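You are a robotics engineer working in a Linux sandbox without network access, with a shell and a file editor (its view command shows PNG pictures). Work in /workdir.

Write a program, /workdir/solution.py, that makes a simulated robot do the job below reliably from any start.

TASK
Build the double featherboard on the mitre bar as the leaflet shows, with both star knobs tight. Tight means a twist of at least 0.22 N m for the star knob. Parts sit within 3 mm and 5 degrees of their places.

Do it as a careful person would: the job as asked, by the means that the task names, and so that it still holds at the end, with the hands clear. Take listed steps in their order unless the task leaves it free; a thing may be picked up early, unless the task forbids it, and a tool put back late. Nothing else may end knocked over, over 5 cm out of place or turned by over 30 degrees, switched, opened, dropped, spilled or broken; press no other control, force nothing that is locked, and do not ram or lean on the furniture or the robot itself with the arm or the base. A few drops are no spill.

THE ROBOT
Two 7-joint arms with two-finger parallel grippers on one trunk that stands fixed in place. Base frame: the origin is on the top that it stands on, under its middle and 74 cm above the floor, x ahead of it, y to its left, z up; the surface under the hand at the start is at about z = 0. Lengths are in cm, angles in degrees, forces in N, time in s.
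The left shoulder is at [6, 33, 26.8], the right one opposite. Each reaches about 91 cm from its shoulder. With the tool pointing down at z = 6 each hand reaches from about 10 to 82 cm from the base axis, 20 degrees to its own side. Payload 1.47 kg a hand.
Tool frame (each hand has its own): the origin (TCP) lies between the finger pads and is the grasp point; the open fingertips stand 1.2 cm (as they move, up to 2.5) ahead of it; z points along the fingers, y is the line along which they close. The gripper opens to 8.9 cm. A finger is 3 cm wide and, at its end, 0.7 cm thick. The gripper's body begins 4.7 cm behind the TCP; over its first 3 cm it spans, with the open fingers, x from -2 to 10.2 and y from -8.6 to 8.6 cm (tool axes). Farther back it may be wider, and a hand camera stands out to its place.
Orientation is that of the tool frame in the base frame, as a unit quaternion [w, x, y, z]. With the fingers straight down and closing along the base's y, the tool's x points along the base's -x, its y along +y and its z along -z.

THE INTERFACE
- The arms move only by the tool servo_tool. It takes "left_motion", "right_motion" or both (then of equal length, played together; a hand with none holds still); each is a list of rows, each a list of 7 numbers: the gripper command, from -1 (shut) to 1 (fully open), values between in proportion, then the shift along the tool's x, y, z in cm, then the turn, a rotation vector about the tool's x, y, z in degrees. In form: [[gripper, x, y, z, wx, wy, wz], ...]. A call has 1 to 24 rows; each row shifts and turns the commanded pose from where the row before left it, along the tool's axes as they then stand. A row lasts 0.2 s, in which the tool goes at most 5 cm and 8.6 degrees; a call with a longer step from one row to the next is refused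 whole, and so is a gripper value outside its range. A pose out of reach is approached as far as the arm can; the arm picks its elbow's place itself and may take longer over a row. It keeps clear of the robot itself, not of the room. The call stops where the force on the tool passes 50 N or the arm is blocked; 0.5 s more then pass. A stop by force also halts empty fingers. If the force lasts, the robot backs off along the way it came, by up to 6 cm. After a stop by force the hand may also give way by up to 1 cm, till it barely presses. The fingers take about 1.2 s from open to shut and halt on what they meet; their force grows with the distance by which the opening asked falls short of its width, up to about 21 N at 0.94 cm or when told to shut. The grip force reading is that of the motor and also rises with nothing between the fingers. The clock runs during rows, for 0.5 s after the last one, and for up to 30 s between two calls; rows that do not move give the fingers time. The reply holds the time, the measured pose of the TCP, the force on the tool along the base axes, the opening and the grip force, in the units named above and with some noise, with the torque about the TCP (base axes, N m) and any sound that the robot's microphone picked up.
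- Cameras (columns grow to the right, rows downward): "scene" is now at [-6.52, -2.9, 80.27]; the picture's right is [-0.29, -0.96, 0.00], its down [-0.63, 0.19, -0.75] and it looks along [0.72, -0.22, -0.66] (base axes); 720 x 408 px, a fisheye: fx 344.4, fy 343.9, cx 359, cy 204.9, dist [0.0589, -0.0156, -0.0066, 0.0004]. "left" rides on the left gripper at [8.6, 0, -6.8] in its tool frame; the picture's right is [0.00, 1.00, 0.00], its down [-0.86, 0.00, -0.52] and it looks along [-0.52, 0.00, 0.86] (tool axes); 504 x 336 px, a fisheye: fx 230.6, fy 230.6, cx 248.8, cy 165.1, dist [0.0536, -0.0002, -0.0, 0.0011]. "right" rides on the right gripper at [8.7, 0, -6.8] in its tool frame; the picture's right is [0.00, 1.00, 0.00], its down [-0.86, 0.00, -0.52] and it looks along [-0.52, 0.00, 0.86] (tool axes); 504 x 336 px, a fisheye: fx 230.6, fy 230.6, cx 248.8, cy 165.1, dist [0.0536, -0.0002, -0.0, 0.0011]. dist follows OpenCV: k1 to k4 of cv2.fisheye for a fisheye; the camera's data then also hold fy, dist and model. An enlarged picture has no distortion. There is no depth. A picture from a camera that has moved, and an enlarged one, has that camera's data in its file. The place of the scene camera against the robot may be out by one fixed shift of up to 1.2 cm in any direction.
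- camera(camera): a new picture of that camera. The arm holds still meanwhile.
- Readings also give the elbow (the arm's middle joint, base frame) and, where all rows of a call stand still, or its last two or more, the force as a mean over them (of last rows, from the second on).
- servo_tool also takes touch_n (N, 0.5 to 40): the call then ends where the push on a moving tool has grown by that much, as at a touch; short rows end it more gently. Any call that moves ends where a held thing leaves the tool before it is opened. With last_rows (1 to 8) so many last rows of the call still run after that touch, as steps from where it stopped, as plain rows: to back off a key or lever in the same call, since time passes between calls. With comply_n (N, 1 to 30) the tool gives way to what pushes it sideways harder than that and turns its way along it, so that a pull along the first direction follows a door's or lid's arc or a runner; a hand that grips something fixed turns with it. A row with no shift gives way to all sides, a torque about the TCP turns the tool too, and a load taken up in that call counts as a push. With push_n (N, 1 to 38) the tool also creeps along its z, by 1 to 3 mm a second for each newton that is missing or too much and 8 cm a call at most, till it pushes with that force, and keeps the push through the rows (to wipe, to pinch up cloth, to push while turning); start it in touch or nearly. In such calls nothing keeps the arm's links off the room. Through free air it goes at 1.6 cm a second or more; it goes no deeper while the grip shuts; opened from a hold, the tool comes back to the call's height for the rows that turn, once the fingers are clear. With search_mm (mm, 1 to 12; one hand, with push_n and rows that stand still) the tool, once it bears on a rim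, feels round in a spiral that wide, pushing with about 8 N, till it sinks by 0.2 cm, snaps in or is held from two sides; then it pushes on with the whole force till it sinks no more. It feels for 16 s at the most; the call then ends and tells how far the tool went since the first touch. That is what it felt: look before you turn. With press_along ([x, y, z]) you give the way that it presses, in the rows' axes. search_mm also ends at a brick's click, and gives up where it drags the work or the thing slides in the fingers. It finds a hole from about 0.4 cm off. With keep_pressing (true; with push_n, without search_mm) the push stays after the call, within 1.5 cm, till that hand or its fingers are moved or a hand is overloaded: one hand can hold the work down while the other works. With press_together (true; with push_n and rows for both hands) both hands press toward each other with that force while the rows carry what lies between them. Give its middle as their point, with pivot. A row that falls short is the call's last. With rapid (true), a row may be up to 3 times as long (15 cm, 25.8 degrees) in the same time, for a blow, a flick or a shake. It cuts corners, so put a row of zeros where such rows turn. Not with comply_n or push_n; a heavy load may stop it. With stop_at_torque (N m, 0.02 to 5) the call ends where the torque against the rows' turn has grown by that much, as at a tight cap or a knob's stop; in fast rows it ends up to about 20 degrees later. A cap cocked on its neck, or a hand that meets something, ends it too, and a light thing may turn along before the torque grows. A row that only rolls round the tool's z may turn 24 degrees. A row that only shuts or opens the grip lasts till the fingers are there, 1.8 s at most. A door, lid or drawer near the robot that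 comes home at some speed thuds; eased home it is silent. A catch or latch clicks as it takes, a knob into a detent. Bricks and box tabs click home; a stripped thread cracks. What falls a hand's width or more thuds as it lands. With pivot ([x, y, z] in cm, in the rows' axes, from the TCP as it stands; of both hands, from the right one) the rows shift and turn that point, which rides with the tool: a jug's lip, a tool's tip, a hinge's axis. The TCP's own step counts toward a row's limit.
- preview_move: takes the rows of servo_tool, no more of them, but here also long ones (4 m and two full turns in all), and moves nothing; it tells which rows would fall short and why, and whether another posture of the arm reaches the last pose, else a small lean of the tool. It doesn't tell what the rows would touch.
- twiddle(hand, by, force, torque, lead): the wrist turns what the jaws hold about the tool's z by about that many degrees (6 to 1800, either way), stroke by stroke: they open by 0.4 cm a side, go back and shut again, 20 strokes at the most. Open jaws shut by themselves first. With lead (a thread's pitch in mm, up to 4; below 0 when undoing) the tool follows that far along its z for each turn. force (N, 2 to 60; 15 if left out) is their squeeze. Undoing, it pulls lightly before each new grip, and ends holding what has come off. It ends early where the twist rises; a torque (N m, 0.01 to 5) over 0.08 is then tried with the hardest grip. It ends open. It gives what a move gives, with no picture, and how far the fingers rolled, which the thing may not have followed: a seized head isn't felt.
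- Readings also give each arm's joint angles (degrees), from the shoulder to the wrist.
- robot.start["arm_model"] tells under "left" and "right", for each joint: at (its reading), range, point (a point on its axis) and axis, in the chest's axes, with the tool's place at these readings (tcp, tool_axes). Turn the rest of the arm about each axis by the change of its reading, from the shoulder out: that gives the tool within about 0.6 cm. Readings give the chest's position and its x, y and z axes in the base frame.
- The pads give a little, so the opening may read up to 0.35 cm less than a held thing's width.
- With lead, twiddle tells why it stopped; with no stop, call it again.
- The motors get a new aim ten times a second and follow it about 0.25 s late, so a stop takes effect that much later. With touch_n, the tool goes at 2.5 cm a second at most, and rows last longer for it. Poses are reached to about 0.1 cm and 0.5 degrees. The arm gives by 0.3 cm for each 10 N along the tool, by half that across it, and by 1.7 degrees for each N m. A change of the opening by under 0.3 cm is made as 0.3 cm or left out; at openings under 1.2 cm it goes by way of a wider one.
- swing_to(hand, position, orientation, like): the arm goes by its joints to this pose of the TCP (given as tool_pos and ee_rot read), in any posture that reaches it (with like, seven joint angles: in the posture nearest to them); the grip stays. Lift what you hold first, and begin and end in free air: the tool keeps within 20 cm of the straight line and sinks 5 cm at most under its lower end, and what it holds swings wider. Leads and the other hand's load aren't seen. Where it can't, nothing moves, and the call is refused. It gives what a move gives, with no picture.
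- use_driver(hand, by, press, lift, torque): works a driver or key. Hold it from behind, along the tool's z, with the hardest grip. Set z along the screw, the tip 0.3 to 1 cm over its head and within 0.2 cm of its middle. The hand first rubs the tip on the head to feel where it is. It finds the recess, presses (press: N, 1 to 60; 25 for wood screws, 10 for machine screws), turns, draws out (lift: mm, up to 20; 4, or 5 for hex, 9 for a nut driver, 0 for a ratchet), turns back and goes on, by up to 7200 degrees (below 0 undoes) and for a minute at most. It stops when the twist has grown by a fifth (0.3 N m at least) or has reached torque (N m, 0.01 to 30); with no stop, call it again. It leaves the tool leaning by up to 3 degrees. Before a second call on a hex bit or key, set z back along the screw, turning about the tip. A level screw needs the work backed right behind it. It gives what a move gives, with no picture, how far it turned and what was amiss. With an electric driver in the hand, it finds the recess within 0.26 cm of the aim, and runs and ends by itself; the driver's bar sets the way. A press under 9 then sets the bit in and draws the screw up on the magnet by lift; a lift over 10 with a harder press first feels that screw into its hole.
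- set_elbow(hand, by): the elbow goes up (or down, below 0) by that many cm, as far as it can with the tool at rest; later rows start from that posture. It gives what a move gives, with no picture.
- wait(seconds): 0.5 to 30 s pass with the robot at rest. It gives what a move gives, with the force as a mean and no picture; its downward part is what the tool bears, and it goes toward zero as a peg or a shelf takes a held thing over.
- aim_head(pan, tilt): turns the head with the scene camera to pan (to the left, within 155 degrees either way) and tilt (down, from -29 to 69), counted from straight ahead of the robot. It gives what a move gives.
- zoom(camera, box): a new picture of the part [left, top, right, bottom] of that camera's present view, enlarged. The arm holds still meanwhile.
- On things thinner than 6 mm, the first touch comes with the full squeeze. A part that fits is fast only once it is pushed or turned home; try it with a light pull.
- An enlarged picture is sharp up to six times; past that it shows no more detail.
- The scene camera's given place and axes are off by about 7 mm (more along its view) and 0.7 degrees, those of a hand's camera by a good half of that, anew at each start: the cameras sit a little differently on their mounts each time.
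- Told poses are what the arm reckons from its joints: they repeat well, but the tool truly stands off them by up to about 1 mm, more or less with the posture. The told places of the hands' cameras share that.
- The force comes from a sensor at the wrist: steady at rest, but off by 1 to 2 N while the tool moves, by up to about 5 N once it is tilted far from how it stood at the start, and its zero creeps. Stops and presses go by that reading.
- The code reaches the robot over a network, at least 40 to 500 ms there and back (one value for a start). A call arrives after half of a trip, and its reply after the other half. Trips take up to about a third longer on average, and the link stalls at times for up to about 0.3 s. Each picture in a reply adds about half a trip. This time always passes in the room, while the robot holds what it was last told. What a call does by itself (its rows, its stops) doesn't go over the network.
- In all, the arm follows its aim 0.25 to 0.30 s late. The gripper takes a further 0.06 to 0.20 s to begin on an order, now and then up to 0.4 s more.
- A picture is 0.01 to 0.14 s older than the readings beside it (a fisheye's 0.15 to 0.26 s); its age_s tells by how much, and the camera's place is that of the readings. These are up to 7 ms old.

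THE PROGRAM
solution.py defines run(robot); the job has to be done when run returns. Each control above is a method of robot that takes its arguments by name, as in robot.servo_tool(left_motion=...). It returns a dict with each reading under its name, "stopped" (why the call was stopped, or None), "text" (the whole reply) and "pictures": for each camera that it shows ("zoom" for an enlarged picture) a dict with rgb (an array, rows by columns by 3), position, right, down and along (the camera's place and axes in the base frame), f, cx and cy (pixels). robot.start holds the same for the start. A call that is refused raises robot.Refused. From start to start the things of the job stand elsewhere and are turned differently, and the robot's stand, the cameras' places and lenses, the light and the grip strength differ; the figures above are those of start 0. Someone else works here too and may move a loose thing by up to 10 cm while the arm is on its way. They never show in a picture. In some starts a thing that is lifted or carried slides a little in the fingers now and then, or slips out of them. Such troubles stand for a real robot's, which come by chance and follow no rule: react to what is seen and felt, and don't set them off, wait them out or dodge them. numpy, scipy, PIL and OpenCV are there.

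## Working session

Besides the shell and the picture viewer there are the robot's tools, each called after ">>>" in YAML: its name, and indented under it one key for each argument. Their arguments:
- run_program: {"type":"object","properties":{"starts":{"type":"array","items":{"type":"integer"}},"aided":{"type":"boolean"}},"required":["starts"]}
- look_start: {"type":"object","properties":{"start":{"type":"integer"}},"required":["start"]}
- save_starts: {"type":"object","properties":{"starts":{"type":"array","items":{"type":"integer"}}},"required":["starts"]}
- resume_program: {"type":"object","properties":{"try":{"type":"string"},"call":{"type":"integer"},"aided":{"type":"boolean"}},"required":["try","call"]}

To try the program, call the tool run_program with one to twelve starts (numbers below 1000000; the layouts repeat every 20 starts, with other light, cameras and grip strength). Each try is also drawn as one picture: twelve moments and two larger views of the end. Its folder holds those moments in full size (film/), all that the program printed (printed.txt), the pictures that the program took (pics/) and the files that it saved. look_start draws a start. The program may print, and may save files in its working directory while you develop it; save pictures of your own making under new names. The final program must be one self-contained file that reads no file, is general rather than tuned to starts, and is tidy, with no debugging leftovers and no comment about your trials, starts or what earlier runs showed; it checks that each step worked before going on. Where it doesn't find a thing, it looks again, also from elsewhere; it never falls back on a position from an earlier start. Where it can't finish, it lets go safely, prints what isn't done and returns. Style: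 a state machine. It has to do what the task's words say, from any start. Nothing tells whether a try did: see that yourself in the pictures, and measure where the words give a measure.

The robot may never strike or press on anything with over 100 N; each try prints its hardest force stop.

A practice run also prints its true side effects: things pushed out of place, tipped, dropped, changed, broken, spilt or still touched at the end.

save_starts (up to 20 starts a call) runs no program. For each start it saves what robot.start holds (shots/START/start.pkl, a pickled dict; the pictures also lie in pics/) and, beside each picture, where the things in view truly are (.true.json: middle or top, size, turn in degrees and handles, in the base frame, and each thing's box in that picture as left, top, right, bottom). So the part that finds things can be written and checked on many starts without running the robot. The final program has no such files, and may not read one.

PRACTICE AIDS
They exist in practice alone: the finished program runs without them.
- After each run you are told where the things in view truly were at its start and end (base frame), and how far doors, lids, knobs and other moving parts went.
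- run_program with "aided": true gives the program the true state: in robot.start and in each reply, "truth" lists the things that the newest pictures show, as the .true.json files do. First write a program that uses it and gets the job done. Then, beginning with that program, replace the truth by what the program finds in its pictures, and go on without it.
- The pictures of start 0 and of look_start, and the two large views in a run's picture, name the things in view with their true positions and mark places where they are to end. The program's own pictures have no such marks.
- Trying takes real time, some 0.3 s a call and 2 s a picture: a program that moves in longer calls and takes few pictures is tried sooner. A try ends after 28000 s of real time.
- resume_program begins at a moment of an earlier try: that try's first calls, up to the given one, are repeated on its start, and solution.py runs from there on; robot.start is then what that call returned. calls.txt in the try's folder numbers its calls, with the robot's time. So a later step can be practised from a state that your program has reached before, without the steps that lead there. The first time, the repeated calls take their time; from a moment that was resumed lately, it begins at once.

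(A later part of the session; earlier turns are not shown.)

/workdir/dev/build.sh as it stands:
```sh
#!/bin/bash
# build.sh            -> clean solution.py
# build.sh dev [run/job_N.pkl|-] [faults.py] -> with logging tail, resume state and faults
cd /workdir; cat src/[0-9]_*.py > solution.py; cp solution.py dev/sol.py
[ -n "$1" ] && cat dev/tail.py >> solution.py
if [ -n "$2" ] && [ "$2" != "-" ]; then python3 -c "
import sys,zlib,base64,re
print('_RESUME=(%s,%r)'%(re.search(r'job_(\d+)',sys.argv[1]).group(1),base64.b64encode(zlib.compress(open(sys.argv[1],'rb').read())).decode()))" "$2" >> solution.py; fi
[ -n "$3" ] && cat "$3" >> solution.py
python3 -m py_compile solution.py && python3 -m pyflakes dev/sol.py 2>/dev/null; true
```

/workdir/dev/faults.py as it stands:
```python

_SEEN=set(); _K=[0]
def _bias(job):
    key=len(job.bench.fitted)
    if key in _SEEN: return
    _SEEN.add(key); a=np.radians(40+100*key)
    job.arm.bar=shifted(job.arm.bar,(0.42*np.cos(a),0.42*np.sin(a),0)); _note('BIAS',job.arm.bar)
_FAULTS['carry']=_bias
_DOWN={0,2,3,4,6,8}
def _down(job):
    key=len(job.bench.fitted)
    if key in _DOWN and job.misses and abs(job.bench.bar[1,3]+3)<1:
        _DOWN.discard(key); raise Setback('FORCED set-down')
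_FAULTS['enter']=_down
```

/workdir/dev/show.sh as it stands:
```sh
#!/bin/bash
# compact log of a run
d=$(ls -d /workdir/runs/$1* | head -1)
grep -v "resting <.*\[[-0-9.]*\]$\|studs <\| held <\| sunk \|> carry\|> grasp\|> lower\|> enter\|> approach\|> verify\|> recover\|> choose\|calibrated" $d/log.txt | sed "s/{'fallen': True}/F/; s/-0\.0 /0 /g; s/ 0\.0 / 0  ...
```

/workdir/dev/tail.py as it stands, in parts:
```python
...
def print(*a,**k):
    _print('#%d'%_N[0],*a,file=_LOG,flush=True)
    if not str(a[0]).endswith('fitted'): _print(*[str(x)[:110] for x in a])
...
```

```bash
cd /workdir; dev/show.sh 041_start6317 150 | head -150; python3 dev/t_ref.py | grep "^041"
```

```text
#0 > find_bar 
#41 > survey 
  #48 loose  [clamp <41.63 -3.20 2.03|0 0 1.4> m0.94 t1.04 star k<30.20 -23.51 2.03|0 0 0.3> m0.82 t1.00 maple <41.48 -27.44 2.01|0 0 -2.1> m0.80 t1.6
  #48 loose  [spacer<31.54 23.22 2.00|0 0 0.0> m0.95 t0.91 thick <25.59 17.36 2.01|0 0 0.0> m0.88 t1.13 spacer<31.63 17.16 2.01|0 0 0.0> m0.95 t0.81 t
  #48 loose F []
  #48 loose F [walnut<40.66 22.36 2.00|0 0 4.9> m0.85 t0.79]
  #56 loose  [walnut<40.53 22.01 1.95|0 0 4.0> m0.94 t0.82]
  #61 resting <40.53 22.03 2.00|0 0 3.9> [0.93 0.95]
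  #61 resting <40.34 22.60 0.00|0 0 4.5> [0.45 0.31]
  #65 BIAS <28.86 -2.69 2.00|0 0 0.0>
#74 > miss 
#75 > sight_stud 
#78 FORCED set-down
#80 > set_down 
  #80 rest_for <42.52 14.00 4.21|0 0 -90.8>
  #91 loose  [walnut<41.37 13.95 1.97|0 0 0.8> m0.95 t0.83]
  #96 resting <41.39 13.96 2.00|0 0 0.8> [0.94 0.94]
  #96 resting <41.40 14.62 0.00|0 0 0.2> [0.29 0.34]
  #116 verify <0.02 -0.01 -0.06|0 0 -0.1> 0.80 absent: [0.16]
#116 walnut comb fitted
  #121 loose  [spacer<31.50 17.01 2.02|0 0 0.0> m0.91 t0.80]
  #126 resting <31.52 17.06 2.00|0 0 -0.0> [0.84 0.88]
  #130 BIAS <28.20 -2.69 2.00|0 0 0.0>
#139 > miss 
#140 > sight_stud 
  #155 verify <-0.02 0.05 -0.00|0 0 0.0> 0.70 absent: [0.00]
#155 spacer fitted
  #160 loose  [spacer<31.52 23.02 2.02|0 0 0.0> m0.89 t0.82]
  #165 resting <31.50 23.07 2.00|0 0 -0.0> [0.83 0.92]
  #169 BIAS <28.28 -3.30 2.00|0 0 -0.0>
#178 > miss 
#179 > sight_stud 
#182 FORCED set-down
#184 > set_down 
  #184 rest_for <22.65 9.68 4.73|-0.6 -0.2 -150.8>
  #196 loose  [spacer<22.71 9.66 2.01|0 0 0.0> m0.96 t0.79]
  #201 resting <22.69 9.67 2.00|0 0 -0.0> [0.95 0.93]
  #223 verify <0.01 0.15 -0.02|0 0 0.0> 0.58 absent: [0.05]
#223 spacer fitted
  #234 loose  [maple <40.63 -27.38 2.00|0 0 -2.4> m0.98 t1.57]
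  #239 resting <40.56 -27.23 2.00|0 0 -2.3> [0.88 0.97]
  #243 BIAS <29.13 -3.16 2.00|0 0 0.8>
#252 > miss 
#253 > sight_stud 
#256 FORCED set-down
#258 > set_down 
  #258 rest_for <38.98 -20.08 4.35|-0.4 0.4 89.2>
  #269 loose  [maple <37.91 -20.25 1.99|0 0 1.4> m0.98 t1.36]
  #274 resting <37.89 -20.09 2.00|0 0 1.5> [0.85 0.97]
  #274 resting <37.72 -20.80 0.00|0 0 1.8> [0.53 0.33]
  #294 verify <0.03 0.03 -0.02|0 0 0.1> 0.85 absent: [0.11]
#294 maple comb fitted
  #299 loose  [clamp <40.36 -2.95 2.73|0 0 0.8> m0.96 t1.01]
  #305 resting <40.51 -3.01 2.80|0 0 0.8> [0.50 0.95]
  #305 resting <40.34 -3.06 2.54|1.5 0.4 0.7> [0.97 0.22]
  #305 resting <40.34 -2.57 4.53|0 0 0.7> [0.35 0.33]
  #309 BIAS <28.83 -2.66 2.00|0 0 0.7>
#311 the clamp strap slipped in the fingers or out of them
  #322 verify <0.04 0.01 -0.01|0 0 0.2> 0.12 absent: [-0.02]
  #327 loose  [clamp <41.34 -3.28 2.81|0 0 176.2> m0.96 t1.05]
  #327 loose F [clamp <41.34 -3.25 2.80|0 0 176.2> m0.97 t1.03]
  #332 resting <41.23 -3.21 2.80|0 0 176.3> [0.85 0.97]
  #332 resting <41.23 -3.21 2.80|0 0 176.3> [0.85 0.97]
  #332 resting <41.17 -2.58 4.53|0 0 176.4> [0.31 0.39]
  #351 verify <0.01 0.03 -0.06|0 0 -0.3> 0.82 absent: [0.32]
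#351 clamp strap fitted
  #362 loose  [thick <24.99 17.41 2.07|0 0 0.0> m0.95 t1.38]
  #367 resting <25.00 17.28 2.47|1.1 0 0.0> [0.96 0.38]
  #367 resting <25.01 17.03 3.20|0 0 0.0> [0.95 0.91]
  #371 BIAS <28.10 -2.89 2.00|0 0 0.1>
#380 > miss 
#381 > sight_stud 
  #395 verify <0.06 -0.00 -0.05|0 0 0.0> 0.82 absent: [0.00]
#395 thick washer fitted
  #400 loose  [thick <25.01 23.07 3.12|0 0 0.0> m0.94 t1.18]
  #405 resting <24.98 23.05 3.20|0 0 0.0> [0.92 0.90]
  #405 resting <24.99 23.34 2.45|0.8 0.1 0.0> [0.95 0.32]
  #405 resting <25.03 22.68 4.06|-0.2 0.1 0.0> [0.91 0.16]
  #409 BIAS <28.59 -3.27 2.00|0 0 0.0>
#418 > miss 
#419 > sight_stud 
#422 FORCED set-down
#424 > set_down 
  #424 rest_for <36.62 8.95 3.91|0 0 -90.8>
  #435 loose  [thick <36.62 9.54 3.12|0 0 0.0> m0.97 t1.37]
  #440 resting <36.61 9.98 2.00|0 0 -0.0> [0.95 0.89]
  #440 resting <36.61 9.98 2.00|0 0 0.0> [0.95 0.89]
  #440 resting <36.60 9.26 4.53|0 0 0.0> [0.61 -0.01]
#446 the fingers did not get hold of the thick washer
  #450 loose  []
  #450 loose F []
  #451 loose  [thick <35.06 0.89 2.03|0 0 0.0> m0.99 t2.27]
#451 the thick washer has moved
  #460 loose  [thick <35.41 0.71 1.95|0 0 0.0> m0.67 t1.66]
  #460 loose F [thick <35.41 0.71 1.95|0 0 0.0> m0.67 t1.66]
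  #461 loose  [thick <35.38 0.68 1.98|0 0 0.0> m0.56 t1.65]
  #461 loose F [thick <35.38 0.68 1.98|0 0 0.0> m0.56 t1.65]
  #467 resting <35.08 0.78 2.00|0 0 0.0> [0.02 0.89]
  #467 resting <36.22 0.67 0.00|0 0 -0.0> [0.67 0.00]
  #467 resting <34.93 0.68 3.20|0 0 -0.0> [0.52 -0.00]
  #489 verify <-0.00 0.05 -0.06|0 0 0.0> 0.78 absent: [0.00]
#489 thick washer fitted
  #494 loose  [star k<29.72 -23.39 1.90|0 0 0.6> m0.94 t1.07]
  #499 resting <29.70 -23.36 2.00|0 0 0.7> [0.93 0.91]
  #499 resting <29.62 -24.04 0.00|0 0 -0.7> [0.54 0.15]
  #503 BIAS <29.09 -2.86 2.00|0 0 0.9>
#512 > start_thread 
#525 > miss 
#526 > sight_stud 
#533 > start_thread 
#541 > tighten 
  #546 tight 1763.00
  #554 verify <-0.30 0.09 -0.04|0 0 18.1> 0.86 absent: [0.00]
#554 star knob fitted
  #559 loose  [star k<29.64 -30.82 1.90|0 0 0.7> m0.91 t1.02]
  #564 resting <29.60 -30.73 2.00|0 0 0.8> [0.73 0.90]
  #564 resting <29.54 -31.63 0.00|0 0 -1.0> [0.67 0.13]
  #568 BIAS <28.58 -2.91 2.00|0 0 0.9>
#577 > start_thread 
#588 > miss 
#589 > sight_stud 
#592 FORCED set-down
#594 > set_down 
  #594 rest_for <36.60 3.89 5.15|-0.9 0.5 119.2>
  #605 loose  [star k<36.60 4.09 1.98|0 0 31.7> m0.95 t0.85]
  #610 resting <36.65 3.92 2.00|0 0 31.8> [0.28 0.83]
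  #610 resting <36.01 3.26 0.00|0 0 32.1> [0.54 0.12]
#621 > start_thread 
#627 > tighten 
  #633 tight 1934.00
  #641 verify <0.19 -0.38 0.02|0 0 19.9> 0.83 absent: []
#641 star knob fitted
#641 > finish 
#643 the featherboard is built
#643 max left elbow y 33.4
041 109 wa-0.08+0.04 n1.0 M1 | wa-0.03+0.03 n0.9 | sp-0.03+0.03 n0.9 M1 | sp-0.04+0.01 n0.9 M1 | sp+0.01+0.00 n0.9 | ma-0.08+0.03 n1.0 M1 | ma-0.03+0.06 n1.0 | cl-0.04+0.01 n0.9 M1 | cl-0.07+0.08 n1.0 | th-0.05+0.07 n0.9 M1 | th-0.07+0.03 n0.9 M1 | th-0.06+0.06 n0.9 | st+0.04-0.08 n0.9 M1 | st+0.02-0.10 n0.9 M1 | st+0.00-0.03 n0.9
041 5203 wa-0.06+0.04 n0.9 M1 | sp-0.03+0.02 n0.9 M1 | sp+0.02+0.03 n0.9 M1 | ma-0.06+0.04 n1.0 M1 | cl-0.00+0.06 n0.9 M1 | th-0.01+0.08 n0.9 M1 | th-0.06+0.01 n0.9 M1 | st-0.02+0.03 n0.9 M1 | st+0.07-0.06 n0.9 M1
041 6317 wa-0.02+0.03 n0.9 M1 | wa-0.01+0.02 n0.9 | sp-0.03+0.00 n0.9 M1 | sp+0.01+0.03 n0.9 M1 | sp-0.04+0.00 n0.9 | ma+0.07+0.01 n1.0 M1 | ma+0.04+0.02 n1.0 | cl+0.00+0.02 n0.9 | cl+0.04+0.00 n1.0 | th-0.07+0.04 n0.9 M1 | th-0.04+0.03 n0.9 M1 | th-0.22-0.01 n0.9 | st+0.02+0.01 n0.9 M1 | st+0.04-0.04 n0.9 M1 | st+0.02-0.05 n0.8
```

View /workdir/runs/041_start6317/film.png

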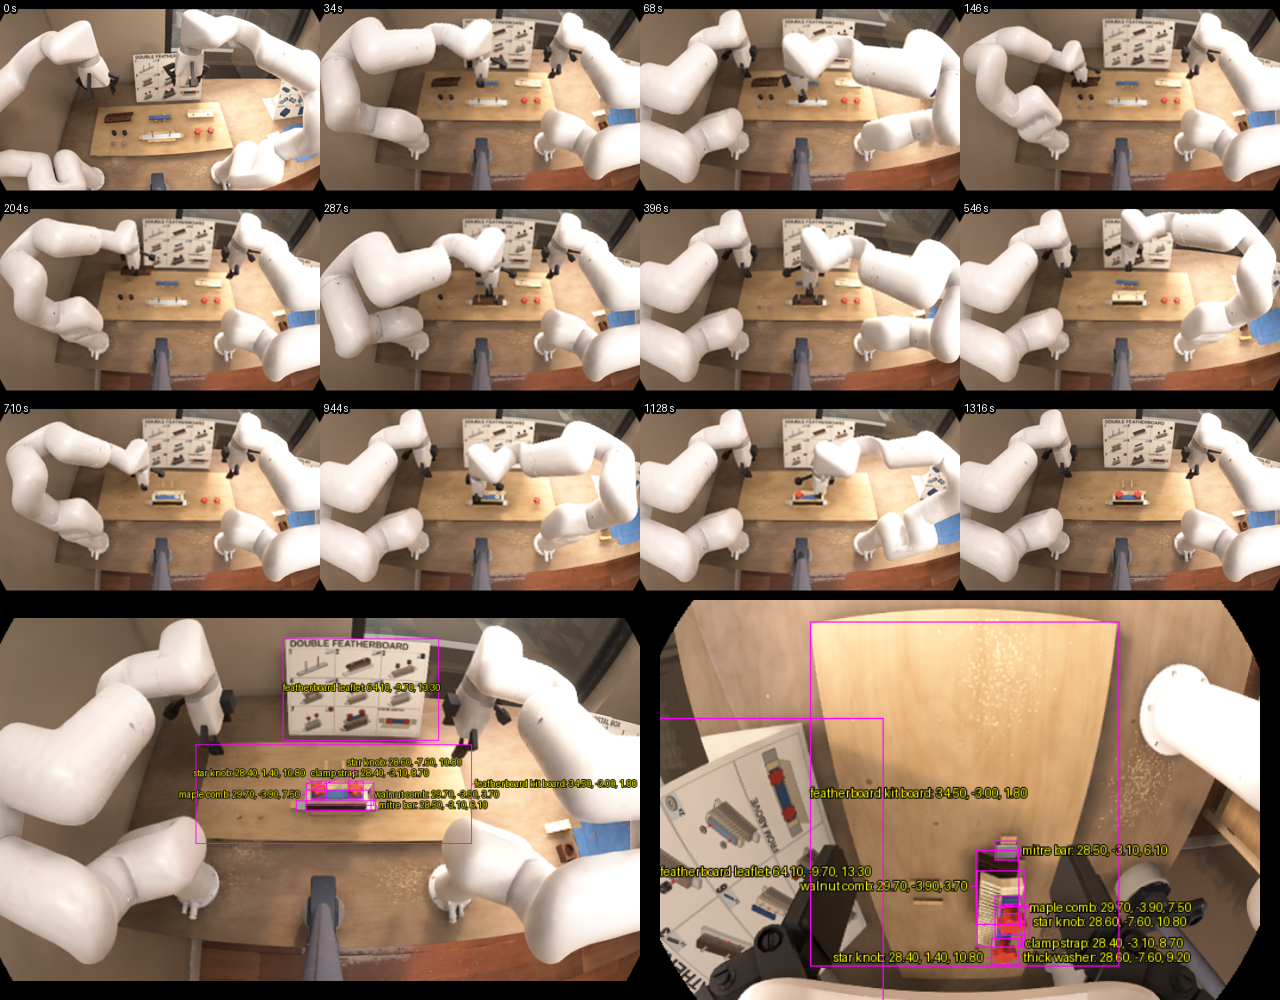

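```bash
cd /workdir; python3 - <<'E'
import re
on=False
for l in open('runs/041_start6317/trace.txt'):
    m=re.match(r'(\d+) ',l)
    if m:
        n=int(m.group(1)); on=432<=n<=452
        if on and ('zoom' not in l): print(l[:260].rstrip())
    elif on and 'truth' in l:
        print('      ',[x for x in eval(l.split('truth')[1]) if 'washer' in x[0]])
E
```

```text
432 servo_tool left 699.5 [36.56, 8.91, 15.95] F [0.1, -0.3, -0.5] T [0.02, 0.0, -0.02] w 3.39 e 29.02 j4 139.6 j7 -60.8 g 0.1
433 servo_tool left 701.2 [36.65, 9.97, 19.97] F [-0.3, 0.6, -0.2] T [-0.1, -0.07, -0.03] w 3.39 e 28.72 j4 136.5 j7 -64.9 g 0.1
434 servo_tool left 702.9 [36.69, 9.99, 19.97] F [0.1, -0.1, 0.0] T [-0.01, 0.0, -0.02] w 8.9 e 28.7 j4 136.3 j7 -64.6 g 0.0
       [('thick washer', [28.5, -7.4, 9.3], -90.0, 0), ('thick washer', [36.6, 9.9, 2.1], -110.0, 0)]
436 servo_tool left 705.5 [36.69, 9.99, 19.97] F [0.1, -0.4, 0.0] T [0.02, -0.01, -0.02] w 4.0 e 28.7 j4 136.3 j7 -64.6 g 0.1
437 servo_tool left 706.6 [36.62, 9.55, 15.03] F [0.1, -0.2, -0.4] T [0.0, 0.01, -0.01] w 4.0 e 28.9 j4 140.8 j7 -61.4 g 0.2
438 servo_tool left 709.9 [36.65, 9.56, 8.63] F [0.0, 0.0, -0.1] T [-0.03, -0.02, 0.0] w 4.0 e 29.59 j4 145.0 j7 -53.6 g 0.1
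439 servo_tool left 711.0 [36.66, 9.55, 8.65] F [0.0, 0.0, -0.4] T [-0.04, -0.01, -0.01] w 4.0 e 29.59 j4 145.0 j7 -53.6 g 0.0
       [('thick washer', [28.5, -7.4, 9.3], -90.0, 0), ('thick washer', [36.6, 9.9, 2.1], -110.0, 0)]
441 servo_tool left 713.1 [36.63, 9.99, 7.97] F [0.3, -0.1, -0.2] T [-0.02, 0.02, -0.01] w 4.0 e 29.7 j4 145.9 j7 -53.5 g 0.1
442 servo_tool left 715.6 [36.64, 9.98, 4.35] F [0.0, 0.0, 0.0] T [-0.03, -0.03, -0.01] w 4.0 e 30.49 j4 146.6 j7 -44.4 g 0.0
443 servo_tool left 717.1 [36.66, 10.0, 4.47] F [-0.3, 0.0, -0.3] T [-0.02, -0.07, -0.01] w 0.0 e 30.5 j4 146.6 j7 -44.6 g 22.1
444 servo_tool left 718.4 [36.67, 10.0, 4.47] F [-0.4, 0.0, 0.2] T [-0.02, -0.08, -0.02] w 1.22 e 30.5 j4 146.6 j7 -44.7 g 0.1
445 servo_tool left 719.3 [36.67, 10.0, 4.47] F [-0.4, 0.0, 0.2] T [-0.01, -0.09, -0.02] w 1.22 e 30.5 j4 146.6 j7 -44.7 g 0.0
446 servo_tool left 722.0 [36.6, 9.99, 15.95] F [-0.4, 0.1, -0.3] T [-0.03, -0.08, -0.02] w 1.22 e 28.49 j4 140.6 j7 -63.7 g 0.0
447 servo_tool left 723.6 [36.63, 9.92, 19.94] F [-0.4, -0.7, 0.1] T [0.05, -0.07, -0.01] w 1.22 e 28.49 j4 136.6 j7 -65.0 g 0.0
448 swing_to left 725.1 [36.58, 9.97, 20.01] F [-0.2, -0.6, -0.5] T [0.06, -0.04, -0.02] w 1.22 e 27.59 j4 136.5 j7 -36.9 g 0.0
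449 servo_tool left 727.0 [36.61, 9.99, 19.99] F [-0.1, -0.4, -0.2] T [0.03, -0.03, 0.0] w 8.9 e 27.61 j4 136.4 j7 -37.0 g 0.0
       [('thick washer', [28.5, -7.4, 9.3], -90.0, 0), ('thick washer', [35.0, 0.9, 2.1], -104.0, 0)]
       [('thick washer', [28.5, -7.4, 9.3], -90.0, 0), ('thick washer', [35.0, 0.9, 2.1], -104.0, 0)]
452 swing_to left 731.0 [35.8, 23.83, 24.03] F [0.0, -0.4, -0.2] T [0.02, -0.02, -0.01] w 8.9 e 26.1 j4 143.5 j7 89.9 g 0.0
```

```bash
cd /workdir; dev/build.sh dev; tail -5 solution.py | cut -c1-120; cat dev/stat.py
```

```text
        for a in j.arms: a.__dict__.setdefault('bumps',0)
        j.setbacks=(Setback,s.Refused)
        j.bench.__dict__.update({k:v for k,v in Bench().__dict__.items() if k not in j.bench.__dict__})
    else: j=Job(s)
    _J[0]=j; j.run(); print('max left elbow y',s.elbow)
import sys,glob,re,numpy as np
for d in sorted(glob.glob('/workdir/runs/%s*'%sys.argv[1])):
    L=open(d+'/log.txt').read().split('\n'); T=open(d+'/trace.txt').read().split('\n')
    ver=[(float(re.search(r'> (-?[\d.]+) absent',l).group(1)),l.split()[0]) for l in L if 'verify <' in l]
    held=[(float(re.findall(r'> (-?[\d.]+) ',l)[-1]),l.split()[0]) for l in L if ' held <' in l]
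    near=[(float(re.search(r'\[(\S+) (\S+)\]',l).group(2)),l.split()[0]) for l in L if ' resting <' in l and re.search(r'\[(\S+) (\S+)\]',l)]
    miss=[];kind=''
    for l in L:
        if '> choose' in l: kind=l.split('choose ')[1][:6]
        if '> miss' in l: miss.append(kind+l.split()[0])
    sl=[]
    for l in L:
        if ' held <' in l and 'ref' not in l:
            a,b=[np.array(list(map(float,re.split(r'[ |]',x)))) for x in re.findall(r'<([^>]*)>',l)]
            if np.abs(a-b)[:3].max()>0.08 or np.abs(a-b)[3:].max()>2: sl.append(l.split()[0]+str(np.round(b-a,2).tolist()))
    F=[(np.linalg.norm(eval(m.group(1))),l.split()[0]) for l in T for m in [re.search(r' F (\[[^\]]*\])',l)] if m]
    print(d.split('/')[-1],'verify',sorted(ver)[:2],'held',min(held),'near',sorted(near)[:3],'F %.1f #%s'%max(F),'tight',[l.split()[-1][:4] for l in L if ' tight ' in l],'miss',miss,'slides',sl)
```

>>> run_program:
  starts: [7400,7401,7402,7403,7404,7405,7406,7407,7408,7409,7414,7416]

```text
start 7400: the program ran to its end; ended at 877 s after 380 calls; force stops 0; side effects: none; picture: runs/042_start7400/film.png
truly, at the start (base frame, cm): walnut comb middle [41.8, 26.3, 2.8], turned -86.0 degrees; maple comb middle [41.7, -22.9, 2.8], turned -93.0 degrees; clamp strap middle [40.5, 2.0, 3.2], turned -90.0 degrees; spacer middle [31.5, 22.0, 3.1], turned -90.0 degrees; thick washer middle [25.0, 22.0, 3.3], turned -90.0 degrees; spacer middle [31.5, 28.0, 3.1], turned -90.0 degrees; thick washer middle [25.0, 28.0, 3.3], turned -90.0 degrees; star knob middle [29.5, -18.0, 3.4], turned -90.0 degrees; star knob middle [29.5, -25.5, 3.4], turned -90.0 degrees; featherboard leaflet middle [63.6, 7.9, 13.3], turned -88.0 degrees; featherboard kit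 board middle [34.5, 2.0, 1.8], turned -90.0 degrees; mitre bar middle [28.5, 2.0, 6.1], turned -90.0 degrees
truly, at the end (base frame, cm): walnut comb middle [29.7, 1.3, 3.7], turned -89.0 degrees; maple comb middle [29.6, 1.2, 7.5], turned -89.0 degrees; clamp strap middle [28.4, 2.1, 8.7], turned -89.0 degrees; spacer middle [28.5, -2.4, 5.6], turned -89.0 degrees; thick washer middle [28.5, -2.5, 9.2], turned -87.0 degrees; spacer middle [28.4, 6.6, 5.6], turned -88.0 degrees; thick washer middle [28.4, 6.6, 9.2], turned -109.0 degrees; star knob middle [28.4, 6.5, 10.8], turned 108.0 degrees; star knob middle [28.6, -2.5, 10.8], turned 103.0 degrees; mitre bar middle [28.5, 2.0, 6.1], turned -89.0 degrees; featherboard kit board middle [34.5, 2.0, 1.8], turned -90.0 degrees; featherboard leaflet middle [63.6, 7.9, 13.3], turned -88.0 degrees
the featherboard is built
max left elbow y 32.91

start 7401: the program ran to its end; ended at 972 s after 375 calls; force stops 0; side effects: none; picture: runs/042_start7401/film.png
truly, at the start (base frame, cm): walnut comb middle [41.8, 21.3, 2.8], turned -86.0 degrees; maple comb middle [41.7, -27.9, 2.8], turned -93.0 degrees; clamp strap middle [40.5, -3.0, 3.2], turned -90.0 degrees; spacer middle [31.5, 17.0, 3.1], turned -90.0 degrees; thick washer middle [25.0, 17.0, 3.3], turned -90.0 degrees; spacer middle [31.5, 23.0, 3.1], turned -90.0 degrees; thick washer middle [25.0, 23.0, 3.3], turned -90.0 degrees; star knob middle [29.5, -23.0, 3.4], turned -90.0 degrees; star knob middle [29.5, -30.5, 3.4], turned -90.0 degrees; mitre bar middle [28.5, -3.0, 6.1], turned -90.0 degrees; featherboard kit board middle [34.5, -3.0, 1.8], turned -90.0 degrees; featherboard leaflet middle [64.1, 7.0, 13.3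], turned -91.0 degrees
truly, at the end (base frame, cm): walnut comb middle [29.7, -3.9, 3.7], turned -89.0 degrees; maple comb middle [29.6, -3.8, 7.5], turned -89.0 degrees; clamp strap middle [28.5, -3.0, 8.7], turned -89.0 degrees; spacer middle [28.6, -7.6, 5.6], turned -89.0 degrees; thick washer middle [28.6, -7.6, 9.2], turned -88.0 degrees; spacer middle [28.5, 1.4, 5.6], turned -89.0 degrees; thick washer middle [28.4, 1.4, 9.2], turned -89.0 degrees; star knob middle [28.4, 1.4, 10.8], turned 107.0 degrees; star knob middle [28.6, -7.6, 10.8], turned 105.0 degrees; mitre bar middle [28.5, -3.1, 6.1], turned -89.0 degrees; featherboard kit board middle [34.5, -3.0, 1.8], turned -90.0 degrees; featherboard leaflet middle [64.1, 7.0, 13.3], turned -91.0 degrees
the featherboard is built
max left elbow y 33.21

start 7402: the program ran to its end; ended at 918 s after 386 calls; force stops 0; side effects: none; picture: runs/042_start7402/film.png
truly, at the start (base frame, cm): walnut comb middle [41.7, 21.3, 2.8], turned -86.0 degrees; maple comb middle [41.7, -27.8, 2.8], turned -93.0 degrees; clamp strap middle [40.5, -3.0, 3.2], turned -90.0 degrees; spacer middle [31.5, 17.0, 3.1], turned -90.0 degrees; thick washer middle [25.0, 17.0, 3.3], turned -90.0 degrees; spacer middle [31.5, 23.0, 3.1], turned -90.0 degrees; thick washer middle [25.0, 23.0, 3.3], turned -90.0 degrees; star knob middle [29.5, -23.0, 3.4], turned -90.0 degrees; star knob middle [29.5, -30.5, 3.4], turned -90.0 degrees; featherboard leaflet middle [62.9, -11.4, 13.3], turned -91.0 degrees; featherboard kit board middle [34.5, -3.0, 1.8], turned -90.0 degrees; mitre bar middle [28.5, -3.0, 6.1], turned -90.0 degrees
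truly, at the end (base frame, cm): walnut comb middle [29.6, -3.9, 3.7], turned -89.0 degrees; maple comb middle [29.6, -3.9, 7.5], turned -89.0 degrees; clamp strap middle [28.5, -3.1, 8.7], turned -89.0 degrees; spacer middle [28.6, -7.6, 5.6], turned -89.0 degrees; thick washer middle [28.6, -7.6, 9.2], turned -89.0 degrees; spacer middle [28.4, 1.4, 5.6], turned -89.0 degrees; thick washer middle [28.4, 1.4, 9.2], turned -89.0 degrees; star knob middle [28.4, 1.4, 10.8], turned 107.0 degrees; star knob middle [28.6, -7.6, 10.8], turned 104.0 degrees; mitre bar middle [28.5, -3.1, 6.1], turned -89.0 degrees; featherboard kit board middle [34.5, -3.0, 1.8], turned -90.0 degrees; featherboard leaflet middle [62.9, -11.4, 13.3], turned -91.0 degrees
the walnut comb does not lie as it seemed
the walnut comb has moved
the featherboard is built
max left elbow y 32.81

start 7403: the program ran to its end; ended at 955 s after 374 calls; force stops 0; side effects: none; picture: runs/042_start7403/film.png
truly, at the start (base frame, cm): walnut comb middle [41.7, 31.3, 2.8], turned -86.0 degrees; maple comb middle [41.7, -17.8, 2.8], turned -93.0 degrees; clamp strap middle [40.5, 7.0, 3.2], turned -90.0 degrees; spacer middle [31.5, 27.0, 3.1], turned -90.0 degrees; thick washer middle [25.0, 27.0, 3.3], turned -90.0 degrees; spacer middle [31.5, 33.0, 3.1], turned -90.0 degrees; thick washer middle [25.0, 33.0, 3.3], turned -90.0 degrees; star knob middle [29.5, -13.0, 3.4], turned -90.0 degrees; star knob middle [29.5, -20.5, 3.4], turned -90.0 degrees; mitre bar middle [28.5, 7.0, 6.1], turned -90.0 degrees; featherboard kit board middle [34.5, 7.0, 1.8], turned -90.0 degrees; featherboard leaflet middle [62.8, 8.6, 13.3], turned -90.0 degrees
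truly, at the end (base frame, cm): walnut comb middle [29.6, 6.1, 3.7], turned -89.0 degrees; maple comb middle [29.6, 6.1, 7.5], turned -89.0 degrees; clamp strap middle [28.4, 6.9, 8.7], turned -90.0 degrees; spacer middle [28.5, 2.4, 5.6], turned -89.0 degrees; thick washer middle [28.5, 2.4, 9.2], turned -114.0 degrees; spacer middle [28.4, 11.4, 5.6], turned -89.0 degrees; thick washer middle [28.4, 11.4, 9.2], turned -66.0 degrees; star knob middle [28.4, 11.4, 10.8], turned 106.0 degrees; star knob middle [28.5, 2.4, 10.8], turned 103.0 degrees; mitre bar middle [28.5, 6.9, 6.1], turned -90.0 degrees; featherboard kit board middle [34.5, 7.0, 1.8], turned -90.0 degrees; featherboard leaflet middle [62.8, 8.6, 13.3], turned -90.0 degrees
the featherboard is built
max left elbow y 33.29

start 7404: the program ran to its end; ended at 866 s after 371 calls; force stops 0; side effects: none; picture: runs/042_start7404/film.png
truly, at the start (base frame, cm): walnut comb middle [41.8, 21.3, 2.8], turned -86.0 degrees; maple comb middle [41.7, -27.9, 2.8], turned -93.0 degrees; clamp strap middle [40.5, -3.0, 3.2], turned -90.0 degrees; spacer middle [31.5, 17.0, 3.1], turned -90.0 degrees; thick washer middle [25.0, 17.0, 3.3], turned -90.0 degrees; spacer middle [31.5, 23.0, 3.1], turned -90.0 degrees; thick washer middle [25.0, 23.0, 3.3], turned -90.0 degrees; star knob middle [29.5, -23.0, 3.4], turned -90.0 degrees; star knob middle [29.5, -30.5, 3.4], turned -90.0 degrees; mitre bar middle [28.5, -3.0, 6.1], turned -90.0 degrees; featherboard kit board middle [34.5, -3.0, 1.8], turned -90.0 degrees; featherboard leaflet middle [62.9, -2.7, 13.3], turned -91.0 degrees
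truly, at the end (base frame, cm): walnut comb middle [29.7, -3.7, 3.7], turned -89.0 degrees; maple comb middle [29.7, -3.7, 7.5], turned -89.0 degrees; clamp strap middle [28.4, -2.9, 8.7], turned -89.0 degrees; spacer middle [28.6, -7.4, 5.6], turned -89.0 degrees; thick washer middle [28.6, -7.4, 9.2], turned -88.0 degrees; spacer middle [28.4, 1.6, 5.6], turned -89.0 degrees; thick washer middle [28.4, 1.5, 9.2], turned -90.0 degrees; star knob middle [28.4, 1.5, 10.8], turned 106.0 degrees; star knob middle [28.6, -7.5, 10.8], turned 105.0 degrees; mitre bar middle [28.5, -3.0, 6.1], turned -89.0 degrees; featherboard kit board middle [34.5, -3.0, 1.8], turned -90.0 degrees; featherboard leaflet middle [62.9, -2.7, 13.3], turned -91.0 degrees
the featherboard is built
max left elbow y 33.2

start 7405: the program ran to its end; ended at 960 s after 376 calls; force stops 0; side effects: none; picture: runs/042_start7405/film.png
truly, at the start (base frame, cm): walnut comb middle [41.8, 26.3, 2.8], turned -86.0 degrees; maple comb middle [41.7, -22.9, 2.8], turned -93.0 degrees; clamp strap middle [40.5, 2.0, 3.2], turned -90.0 degrees; spacer middle [31.5, 22.0, 3.1], turned -90.0 degrees; thick washer middle [25.0, 22.0, 3.3], turned -90.0 degrees; spacer middle [31.5, 28.0, 3.1], turned -90.0 degrees; thick washer middle [25.0, 28.0, 3.3], turned -90.0 degrees; star knob middle [29.5, -18.0, 3.4], turned -90.0 degrees; star knob middle [29.5, -25.5, 3.4], turned -90.0 degrees; featherboard leaflet middle [63.5, 0.5, 13.3], turned -92.0 degrees; featherboard kit board middle [34.5, 2.0, 1.8], turned -90.0 degrees; mitre bar middle [28.5, 2.0, 6.1], turned -90.0 degrees
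truly, at the end (base frame, cm): walnut comb middle [29.7, 1.3, 3.7], turned -89.0 degrees; maple comb middle [29.6, 1.3, 7.5], turned -89.0 degrees; clamp strap middle [28.4, 2.1, 8.7], turned -89.0 degrees; spacer middle [28.5, -2.4, 5.6], turned -90.0 degrees; thick washer middle [28.5, -2.4, 9.2], turned -88.0 degrees; spacer middle [28.4, 6.6, 5.6], turned -89.0 degrees; thick washer middle [28.4, 6.5, 9.2], turned -109.0 degrees; star knob middle [28.4, 6.6, 10.8], turned 107.0 degrees; star knob middle [28.6, -2.4, 10.8], turned 103.0 degrees; mitre bar middle [28.5, 2.1, 6.1], turned -89.0 degrees; featherboard kit board middle [34.5, 2.0, 1.8], turned -90.0 degrees; featherboard leaflet middle [63.5, 0.5, 13.3], turned -92.0 degrees
the featherboard is built
max left elbow y 32.8

start 7406: the program ran to its end; ended at 923 s after 375 calls; force stops 0; side effects: none; picture: runs/042_start7406/film.png
truly, at the start (base frame, cm): walnut comb middle [41.8, 21.3, 2.8], turned -86.0 degrees; maple comb middle [41.7, -27.9, 2.8], turned -93.0 degrees; clamp strap middle [40.5, -3.0, 3.2], turned -90.0 degrees; spacer middle [31.5, 17.0, 3.1], turned -90.0 degrees; thick washer middle [25.0, 17.0, 3.3], turned -90.0 degrees; spacer middle [31.5, 23.0, 3.1], turned -90.0 degrees; thick washer middle [25.0, 23.0, 3.3], turned -90.0 degrees; star knob middle [29.5, -23.0, 3.4], turned -90.0 degrees; star knob middle [29.5, -30.5, 3.4], turned -90.0 degrees; mitre bar middle [28.5, -3.0, 6.1], turned -90.0 degrees; featherboard kit board middle [34.5, -3.0, 1.8], turned -90.0 degrees; featherboard leaflet middle [63.3, 4.0, 13.3], turned -93.0 degrees
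truly, at the end (base frame, cm): walnut comb middle [29.7, -3.8, 3.7], turned -89.0 degrees; maple comb middle [29.7, -3.8, 7.5], turned -89.0 degrees; clamp strap middle [28.5, -3.0, 8.7], turned -89.0 degrees; spacer middle [28.6, -7.5, 5.6], turned -89.0 degrees; thick washer middle [28.6, -7.5, 9.2], turned -91.0 degrees; spacer middle [28.5, 1.5, 5.6], turned -89.0 degrees; thick washer middle [28.4, 1.4, 9.2], turned -87.0 degrees; star knob middle [28.5, 1.5, 10.8], turned 107.0 degrees; star knob middle [28.6, -7.5, 10.8], turned 104.0 degrees; mitre bar middle [28.5, -3.0, 6.1], turned -89.0 degrees; featherboard kit board middle [34.5, -3.0, 1.8], turned -90.0 degrees; featherboard leaflet middle [63.3, 4.0, 13.3], turned -93.0 degrees
the featherboard is built
max left elbow y 33.21

start 7407: the program ran to its end; ended at 893 s after 389 calls; force stops 0; side effects: none; picture: runs/042_start7407/film.png
truly, at the start (base frame, cm): walnut comb middle [41.7, 21.3, 2.8], turned -86.0 degrees; maple comb middle [41.7, -27.8, 2.8], turned -93.0 degrees; clamp strap middle [40.5, -3.0, 3.2], turned -90.0 degrees; spacer middle [31.5, 17.0, 3.1], turned -90.0 degrees; thick washer middle [25.0, 17.0, 3.3], turned -90.0 degrees; spacer middle [31.5, 23.0, 3.1], turned -90.0 degrees; thick washer middle [25.0, 23.0, 3.3], turned -90.0 degrees; star knob middle [29.5, -23.0, 3.4], turned -90.0 degrees; star knob middle [29.5, -30.5, 3.4], turned -90.0 degrees; featherboard leaflet middle [64.0, -2.0, 13.3], turned -91.0 degrees; featherboard kit board middle [34.5, -3.0, 1.8], turned -90.0 degrees; mitre bar middle [28.5, -3.0, 6.1], turned -90.0 degrees
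truly, at the end (base frame, cm): walnut comb middle [29.7, -3.8, 3.7], turned -89.0 degrees; maple comb middle [29.6, -3.9, 7.5], turned -89.0 degrees; clamp strap middle [28.4, -3.0, 8.7], turned -89.0 degrees; spacer middle [28.5, -7.5, 5.6], turned -89.0 degrees; thick washer middle [28.6, -7.6, 9.2], turned -86.0 degrees; spacer middle [28.4, 1.5, 5.6], turned -89.0 degrees; thick washer middle [28.4, 1.4, 9.2], turned -89.0 degrees; star knob middle [28.4, 1.4, 10.8], turned 107.0 degrees; star knob middle [28.6, -7.6, 10.8], turned 104.0 degrees; mitre bar middle [28.5, -3.1, 6.1], turned -89.0 degrees; featherboard kit board middle [34.5, -3.0, 1.8], turned -90.0 degrees; featherboard leaflet middle [64.0, -2.0, 13.3], turned -91.0 degrees
the walnut comb does not lie as it seemed
the walnut comb has moved
the featherboard is built
max left elbow y 32.8

start 7408: the program ran to its end; ended at 1004 s after 375 calls; force stops 0; side effects: none; picture: runs/042_start7408/film.png
truly, at the start (base frame, cm): walnut comb middle [41.7, 16.3, 2.8], turned -86.0 degrees; maple comb middle [41.7, -32.8, 2.8], turned -93.0 degrees; clamp strap middle [40.5, -8.0, 3.2], turned -90.0 degrees; spacer middle [31.5, 12.0, 3.1], turned -90.0 degrees; thick washer middle [25.0, 12.0, 3.3], turned -90.0 degrees; spacer middle [31.5, 18.0, 3.1], turned -90.0 degrees; thick washer middle [25.0, 18.0, 3.3], turned -90.0 degrees; star knob middle [29.5, -28.0, 3.4], turned -90.0 degrees; star knob middle [29.5, -35.5, 3.4], turned -90.0 degrees; mitre bar middle [28.5, -8.0, 6.1], turned -90.0 degrees; featherboard kit board middle [34.5, -8.0, 1.8], turned -90.0 degrees; featherboard leaflet middle [63.1, -6.7, 13.3], turned -86.0 degrees
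truly, at the end (base frame, cm): walnut comb middle [29.8, -8.7, 3.7], turned -89.0 degrees; maple comb middle [29.7, -8.8, 7.5], turned -89.0 degrees; clamp strap middle [28.5, -7.9, 8.7], turned -89.0 degrees; spacer middle [28.6, -12.4, 5.6], turned -89.0 degrees; thick washer middle [28.5, -12.4, 9.2], turned -89.0 degrees; spacer middle [28.4, -3.4, 5.6], turned -90.0 degrees; thick washer middle [28.5, -3.4, 9.2], turned -90.0 degrees; star knob middle [28.4, -3.4, 10.8], turned 108.0 degrees; star knob middle [28.6, -12.4, 10.8], turned 103.0 degrees; mitre bar middle [28.5, -7.9, 6.1], turned -89.0 degrees; featherboard kit board middle [34.5, -8.0, 1.8], turned -90.0 degrees; featherboard leaflet middle [63.1, -6.7, 13.3], turned -86.0 degrees
the featherboard is built
max left elbow y 32.51

start 7409: the program ran to its end; ended at 1146 s after 465 calls; force stops 0; side effects: none; picture: runs/042_start7409/film.png
truly, at the start (base frame, cm): walnut comb middle [41.7, 21.3, 2.8], turned -86.0 degrees; maple comb middle [41.7, -27.8, 2.8], turned -93.0 degrees; clamp strap middle [40.5, -3.0, 3.2], turned -90.0 degrees; spacer middle [31.5, 17.0, 3.1], turned -90.0 degrees; thick washer middle [25.0, 17.0, 3.3], turned -90.0 degrees; spacer middle [31.5, 23.0, 3.1], turned -90.0 degrees; thick washer middle [25.0, 23.0, 3.3], turned -90.0 degrees; star knob middle [29.5, -23.0, 3.4], turned -90.0 degrees; star knob middle [29.5, -30.5, 3.4], turned -90.0 degrees; mitre bar middle [28.5, -3.0, 6.1], turned -90.0 degrees; featherboard kit board middle [34.5, -3.0, 1.8], turned -90.0 degrees; featherboard leaflet middle [63.6, -2.5, 13.3], turned -89.0 degrees
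truly, at the end (base frame, cm): walnut comb middle [29.7, -3.8, 3.7], turned -89.0 degrees; maple comb middle [29.6, -3.7, 7.5], turned -89.0 degrees; clamp strap middle [28.4, -3.0, 8.7], turned -89.0 degrees; spacer middle [28.6, -7.4, 5.6], turned -78.0 degrees; thick washer middle [28.5, -7.5, 9.2], turned -87.0 degrees; spacer middle [28.4, 1.6, 5.6], turned -60.0 degrees; thick washer middle [28.4, 1.5, 9.2], turned -60.0 degrees; star knob middle [28.4, 1.5, 10.8], turned 106.0 degrees; star knob middle [28.6, -7.5, 10.8], turned 104.0 degrees; mitre bar middle [28.5, -3.0, 6.1], turned -89.0 degrees; featherboard kit board middle [34.5, -3.0, 1.8], turned -90.0 degrees; featherboard leaflet middle [63.6, -2.5, 13.3], turned -89.0 degrees
the maple comb slipped in the fingers or out of them
the maple comb is no longer where it was
the maple comb sticks on the studs
the maple comb is no longer where it was
the featherboard is built
max left elbow y 33.1

start 7414: the program ran to its end; ended at 888 s after 373 calls; force stops 0; side effects: none; picture: runs/042_start7414/film.png
truly, at the start (base frame, cm): walnut comb middle [41.7, 11.3, 2.8], turned -86.0 degrees; maple comb middle [41.7, -37.8, 2.8], turned -93.0 degrees; clamp strap middle [40.5, -13.0, 3.2], turned -90.0 degrees; spacer middle [31.5, 7.0, 3.1], turned -90.0 degrees; thick washer middle [25.0, 7.0, 3.3], turned -90.0 degrees; spacer middle [31.5, 13.0, 3.1], turned -90.0 degrees; thick washer middle [25.0, 13.0, 3.3], turned -90.0 degrees; star knob middle [29.5, -33.0, 3.4], turned -90.0 degrees; star knob middle [29.5, -40.5, 3.4], turned -90.0 degrees; mitre bar middle [28.5, -13.0, 6.1], turned -90.0 degrees; featherboard kit board middle [34.5, -13.0, 1.8], turned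 -90.0 degrees; featherboard leaflet middle [63.4, -14.9, 13.3], turned -92.0 degrees
truly, at the end (base frame, cm): walnut comb middle [29.7, -13.8, 3.7], turned -89.0 degrees; maple comb middle [29.7, -13.8, 7.5], turned -89.0 degrees; clamp strap middle [28.5, -13.0, 8.7], turned -89.0 degrees; spacer middle [28.5, -17.4, 5.6], turned -121.0 degrees; thick washer middle [28.6, -17.5, 9.2], turned -88.0 degrees; spacer middle [28.4, -8.5, 5.6], turned -89.0 degrees; thick washer middle [28.4, -8.5, 9.2], turned -65.0 degrees; star knob middle [28.4, -8.5, 10.8], turned 108.0 degrees; star knob middle [28.6, -17.5, 10.8], turned 103.0 degrees; mitre bar middle [28.5, -13.0, 6.1], turned -89.0 degrees; featherboard kit board middle [34.5, -13.0, 1.8], turned -90.0 degrees; featherboard leaflet middle [63.4, -14.9, 13.3], turned -92.0 degrees
the featherboard is built
max left elbow y 31.71

start 7416: the program ran to its end; ended at 849 s after 371 calls; force stops 0; side effects: none; picture: runs/042_start7416/film.png
truly, at the start (base frame, cm): walnut comb middle [41.7, 16.3, 2.8], turned -86.0 degrees; maple comb middle [41.7, -32.8, 2.8], turned -93.0 degrees; clamp strap middle [40.5, -8.0, 3.2], turned -90.0 degrees; spacer middle [31.5, 12.0, 3.1], turned -90.0 degrees; thick washer middle [25.0, 12.0, 3.3], turned -90.0 degrees; spacer middle [31.5, 18.0, 3.1], turned -90.0 degrees; thick washer middle [25.0, 18.0, 3.3], turned -90.0 degrees; star knob middle [29.5, -28.0, 3.4], turned -90.0 degrees; star knob middle [29.5, -35.5, 3.4], turned -90.0 degrees; featherboard leaflet middle [63.1, -10.7, 13.3], turned -92.0 degrees; featherboard kit board middle [34.5, -8.0, 1.8], turned -90.0 degrees; mitre bar middle [28.5, -8.0, 6.1], turned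 -90.0 degrees
truly, at the end (base frame, cm): walnut comb middle [29.7, -8.8, 3.7], turned -89.0 degrees; maple comb middle [29.6, -8.8, 7.5], turned -89.0 degrees; clamp strap middle [28.4, -8.1, 8.7], turned -89.0 degrees; spacer middle [28.5, -12.5, 5.6], turned -89.0 degrees; thick washer middle [28.6, -12.6, 9.2], turned -98.0 degrees; spacer middle [28.4, -3.5, 5.6], turned -89.0 degrees; thick washer middle [28.4, -3.6, 9.2], turned -88.0 degrees; star knob middle [28.4, -3.6, 10.8], turned 107.0 degrees; star knob middle [28.6, -12.6, 10.8], turned 102.0 degrees; mitre bar middle [28.5, -8.1, 6.1], turned -89.0 degrees; featherboard kit board middle [34.5, -8.0, 1.8], turned -90.0 degrees; featherboard leaflet middle [63.1, -10.7, 13.3], turned -92.0 degrees
the featherboard is built
max left elbow y 32.61
```

```bash
cd /workdir; python3 dev/stat.py 042 | sed 's/near \[.*\] F/F/' | cut -c1-220; n=$(grep -n "slipped" runs/042_start7409/log.txt | head -1 | cut -d: -f1); sed -n "$((n-12)),$((n+110))p" runs/042_start7409/log.txt | grep -v "resting <.*\[[-0-9.]*\]$" | cut -c1-190
```

```text
042_start7400 verify [(0.62, '#146'), (0.66, '#114')] held (0.76, '#271') F 4.4 #311 tight ['1750', '1764'] miss [] slides []
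042_start7401 verify [(0.62, '#146'), (0.67, '#114')] held (0.78, '#238') F 6.1 #309 tight ['1749', '1748'] miss [] slides []
042_start7402 verify [(0.65, '#157'), (0.66, '#290')] held (0.76, '#249') F 5.2 #364 tight ['1749', '1748'] miss [] slides ['#361[0.01, 0.01, 0.2, 0.0, -0.1, 0.2]']
042_start7403 verify [(0.61, '#146'), (0.61, '#280')] held (0.63, '#270') F 4.6 #310 tight ['1750', '1739'] miss [] slides []
042_start7404 verify [(0.6, '#279'), (0.61, '#146')] held (0.74, '#299') F 4.0 #351 tight ['1750', '1746'] miss [] slides []
042_start7405 verify [(0.63, '#146'), (0.66, '#280')] held (0.77, '#270') F 5.9 #354 tight ['1749', '1763'] miss [] slides []
042_start7406 verify [(0.62, '#146'), (0.66, '#114')] held (0.77, '#306') F 6.1 #309 tight ['1749', '1748'] miss [] slides []
042_start7407 verify [(0.65, '#291'), (0.68, '#157')] held (0.77, '#318') F 5.4 #374 tight ['1750', '1748'] miss [] slides ['#214[-0.03, -0.0, 0.43, -0.6, -0.8, 0.1]']
042_start7408 verify [(0.57, '#146'), (0.67, '#279')] held (0.75, '#238') F 5.9 #353 tight ['1763', '1758'] miss [] slides []
042_start7409 verify [(0.25, '#180'), (0.41, '#236')] held (0.29, '#258') F 7.4 #220 tight ['1750', '1748'] miss ['maple #209'] slides ['#135[-0.01, 0.0, -0.08, 0.1, 0.0, 0.0]', '#207[0.09, 0.03, -0.69, -1.9, -1.5, 0.4]'
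042_start7414 verify [(0.62, '#279'), (0.64, '#146')] held (0.75, '#269') F 4.7 #358 tight ['1748', '1768'] miss [] slides ['#348[0.0, 0.0, 0.25, 0.0, -0.1, -0.1]']
042_start7416 verify [(0.63, '#146'), (0.63, '#279')] held (0.68, '#238') F 3.8 #351 tight ['1763', '1758'] miss [] slides ['#238[-0.01, 0.01, -0.15, -0.2, 0.0, 0.0]']
  #146 verify <0.03 0.10 -0.03|0.0 0.0 -0.0> 0.64 absent: [0.03]
#146 spacer fitted
  #147 studs <28.46 -2.96 2.00|0.0 0.0 -0.0> True [-4.50 4.50] 0.91
#147 > choose maple comb
  #153 studs <28.45 -2.94 2.00|0.0 0.0 0.1> True [-4.50 4.50] 0.89
#153 > approach 
  #157 loose  [maple <40.47 -27.00 1.98|0.0 0.0 -3.1> m0.99 t1.27]
  #162 resting <40.52 -26.96 2.00|0.0 0.0 -3.1> [0.95 0.98]
  #162 resting <40.19 -27.50 0.00|0.0 0.0 -3.5> [0.50 0.30]
#162 > grasp 
  #166 held <-0.01 -1.21 2.33|-0.3 -0.1 90.0> <-0.05 -1.22 2.38|-0.0 -0.4 90.1> 0.97 maple  ref
#166 > carry 
#171 the maple comb slipped in the fingers or out of them
#171 > recover 
#173 > verify 
  #180 verify <-0.01 0.06 -0.01|0.0 0.0 -0.1> 0.25 absent: [0.21]
#180 > choose maple comb
  #181 studs <28.43 -2.89 2.00|0.0 0.0 -0.0> True [-4.50 4.50] 0.87
#181 > approach 
  #181 grasp_for <31.82 -4.43 6.93|7.9 -7.8 90.5> 7.20
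  #184 loose  []
  #184 loose {'fallen': True} []
  #185 loose  []
  #185 loose {'fallen': True} []
#185 the maple comb is no longer where it was
#185 > survey 
  #190 loose  [star k<29.49 -30.48 1.97|0.0 0.0 -0.0> m0.84 t1.06 star k<29.52 -22.97 1.98|0.0 0.0 0.4> m0.82 t1.12 clamp <40.97 -3.09 2.03|0.0 0.0 0.2> m0.90 t1.12]
  #190 loose  [thick <25.63 17.23 2.00|0.0 0.0 0.0> m0.85 t1.09 clamp <40.99 -3.02 1.98|0.0 0.0 -0.1> m0.94 t1.15 thick <25.06 22.91 3.19|0.0 0.0 0.0> m0.87 t0.93]
  #190 loose {'fallen': True} [maple <33.18 -11.28 3.77|1.2 31.0 -5.8> m0.85 t1.18]
```

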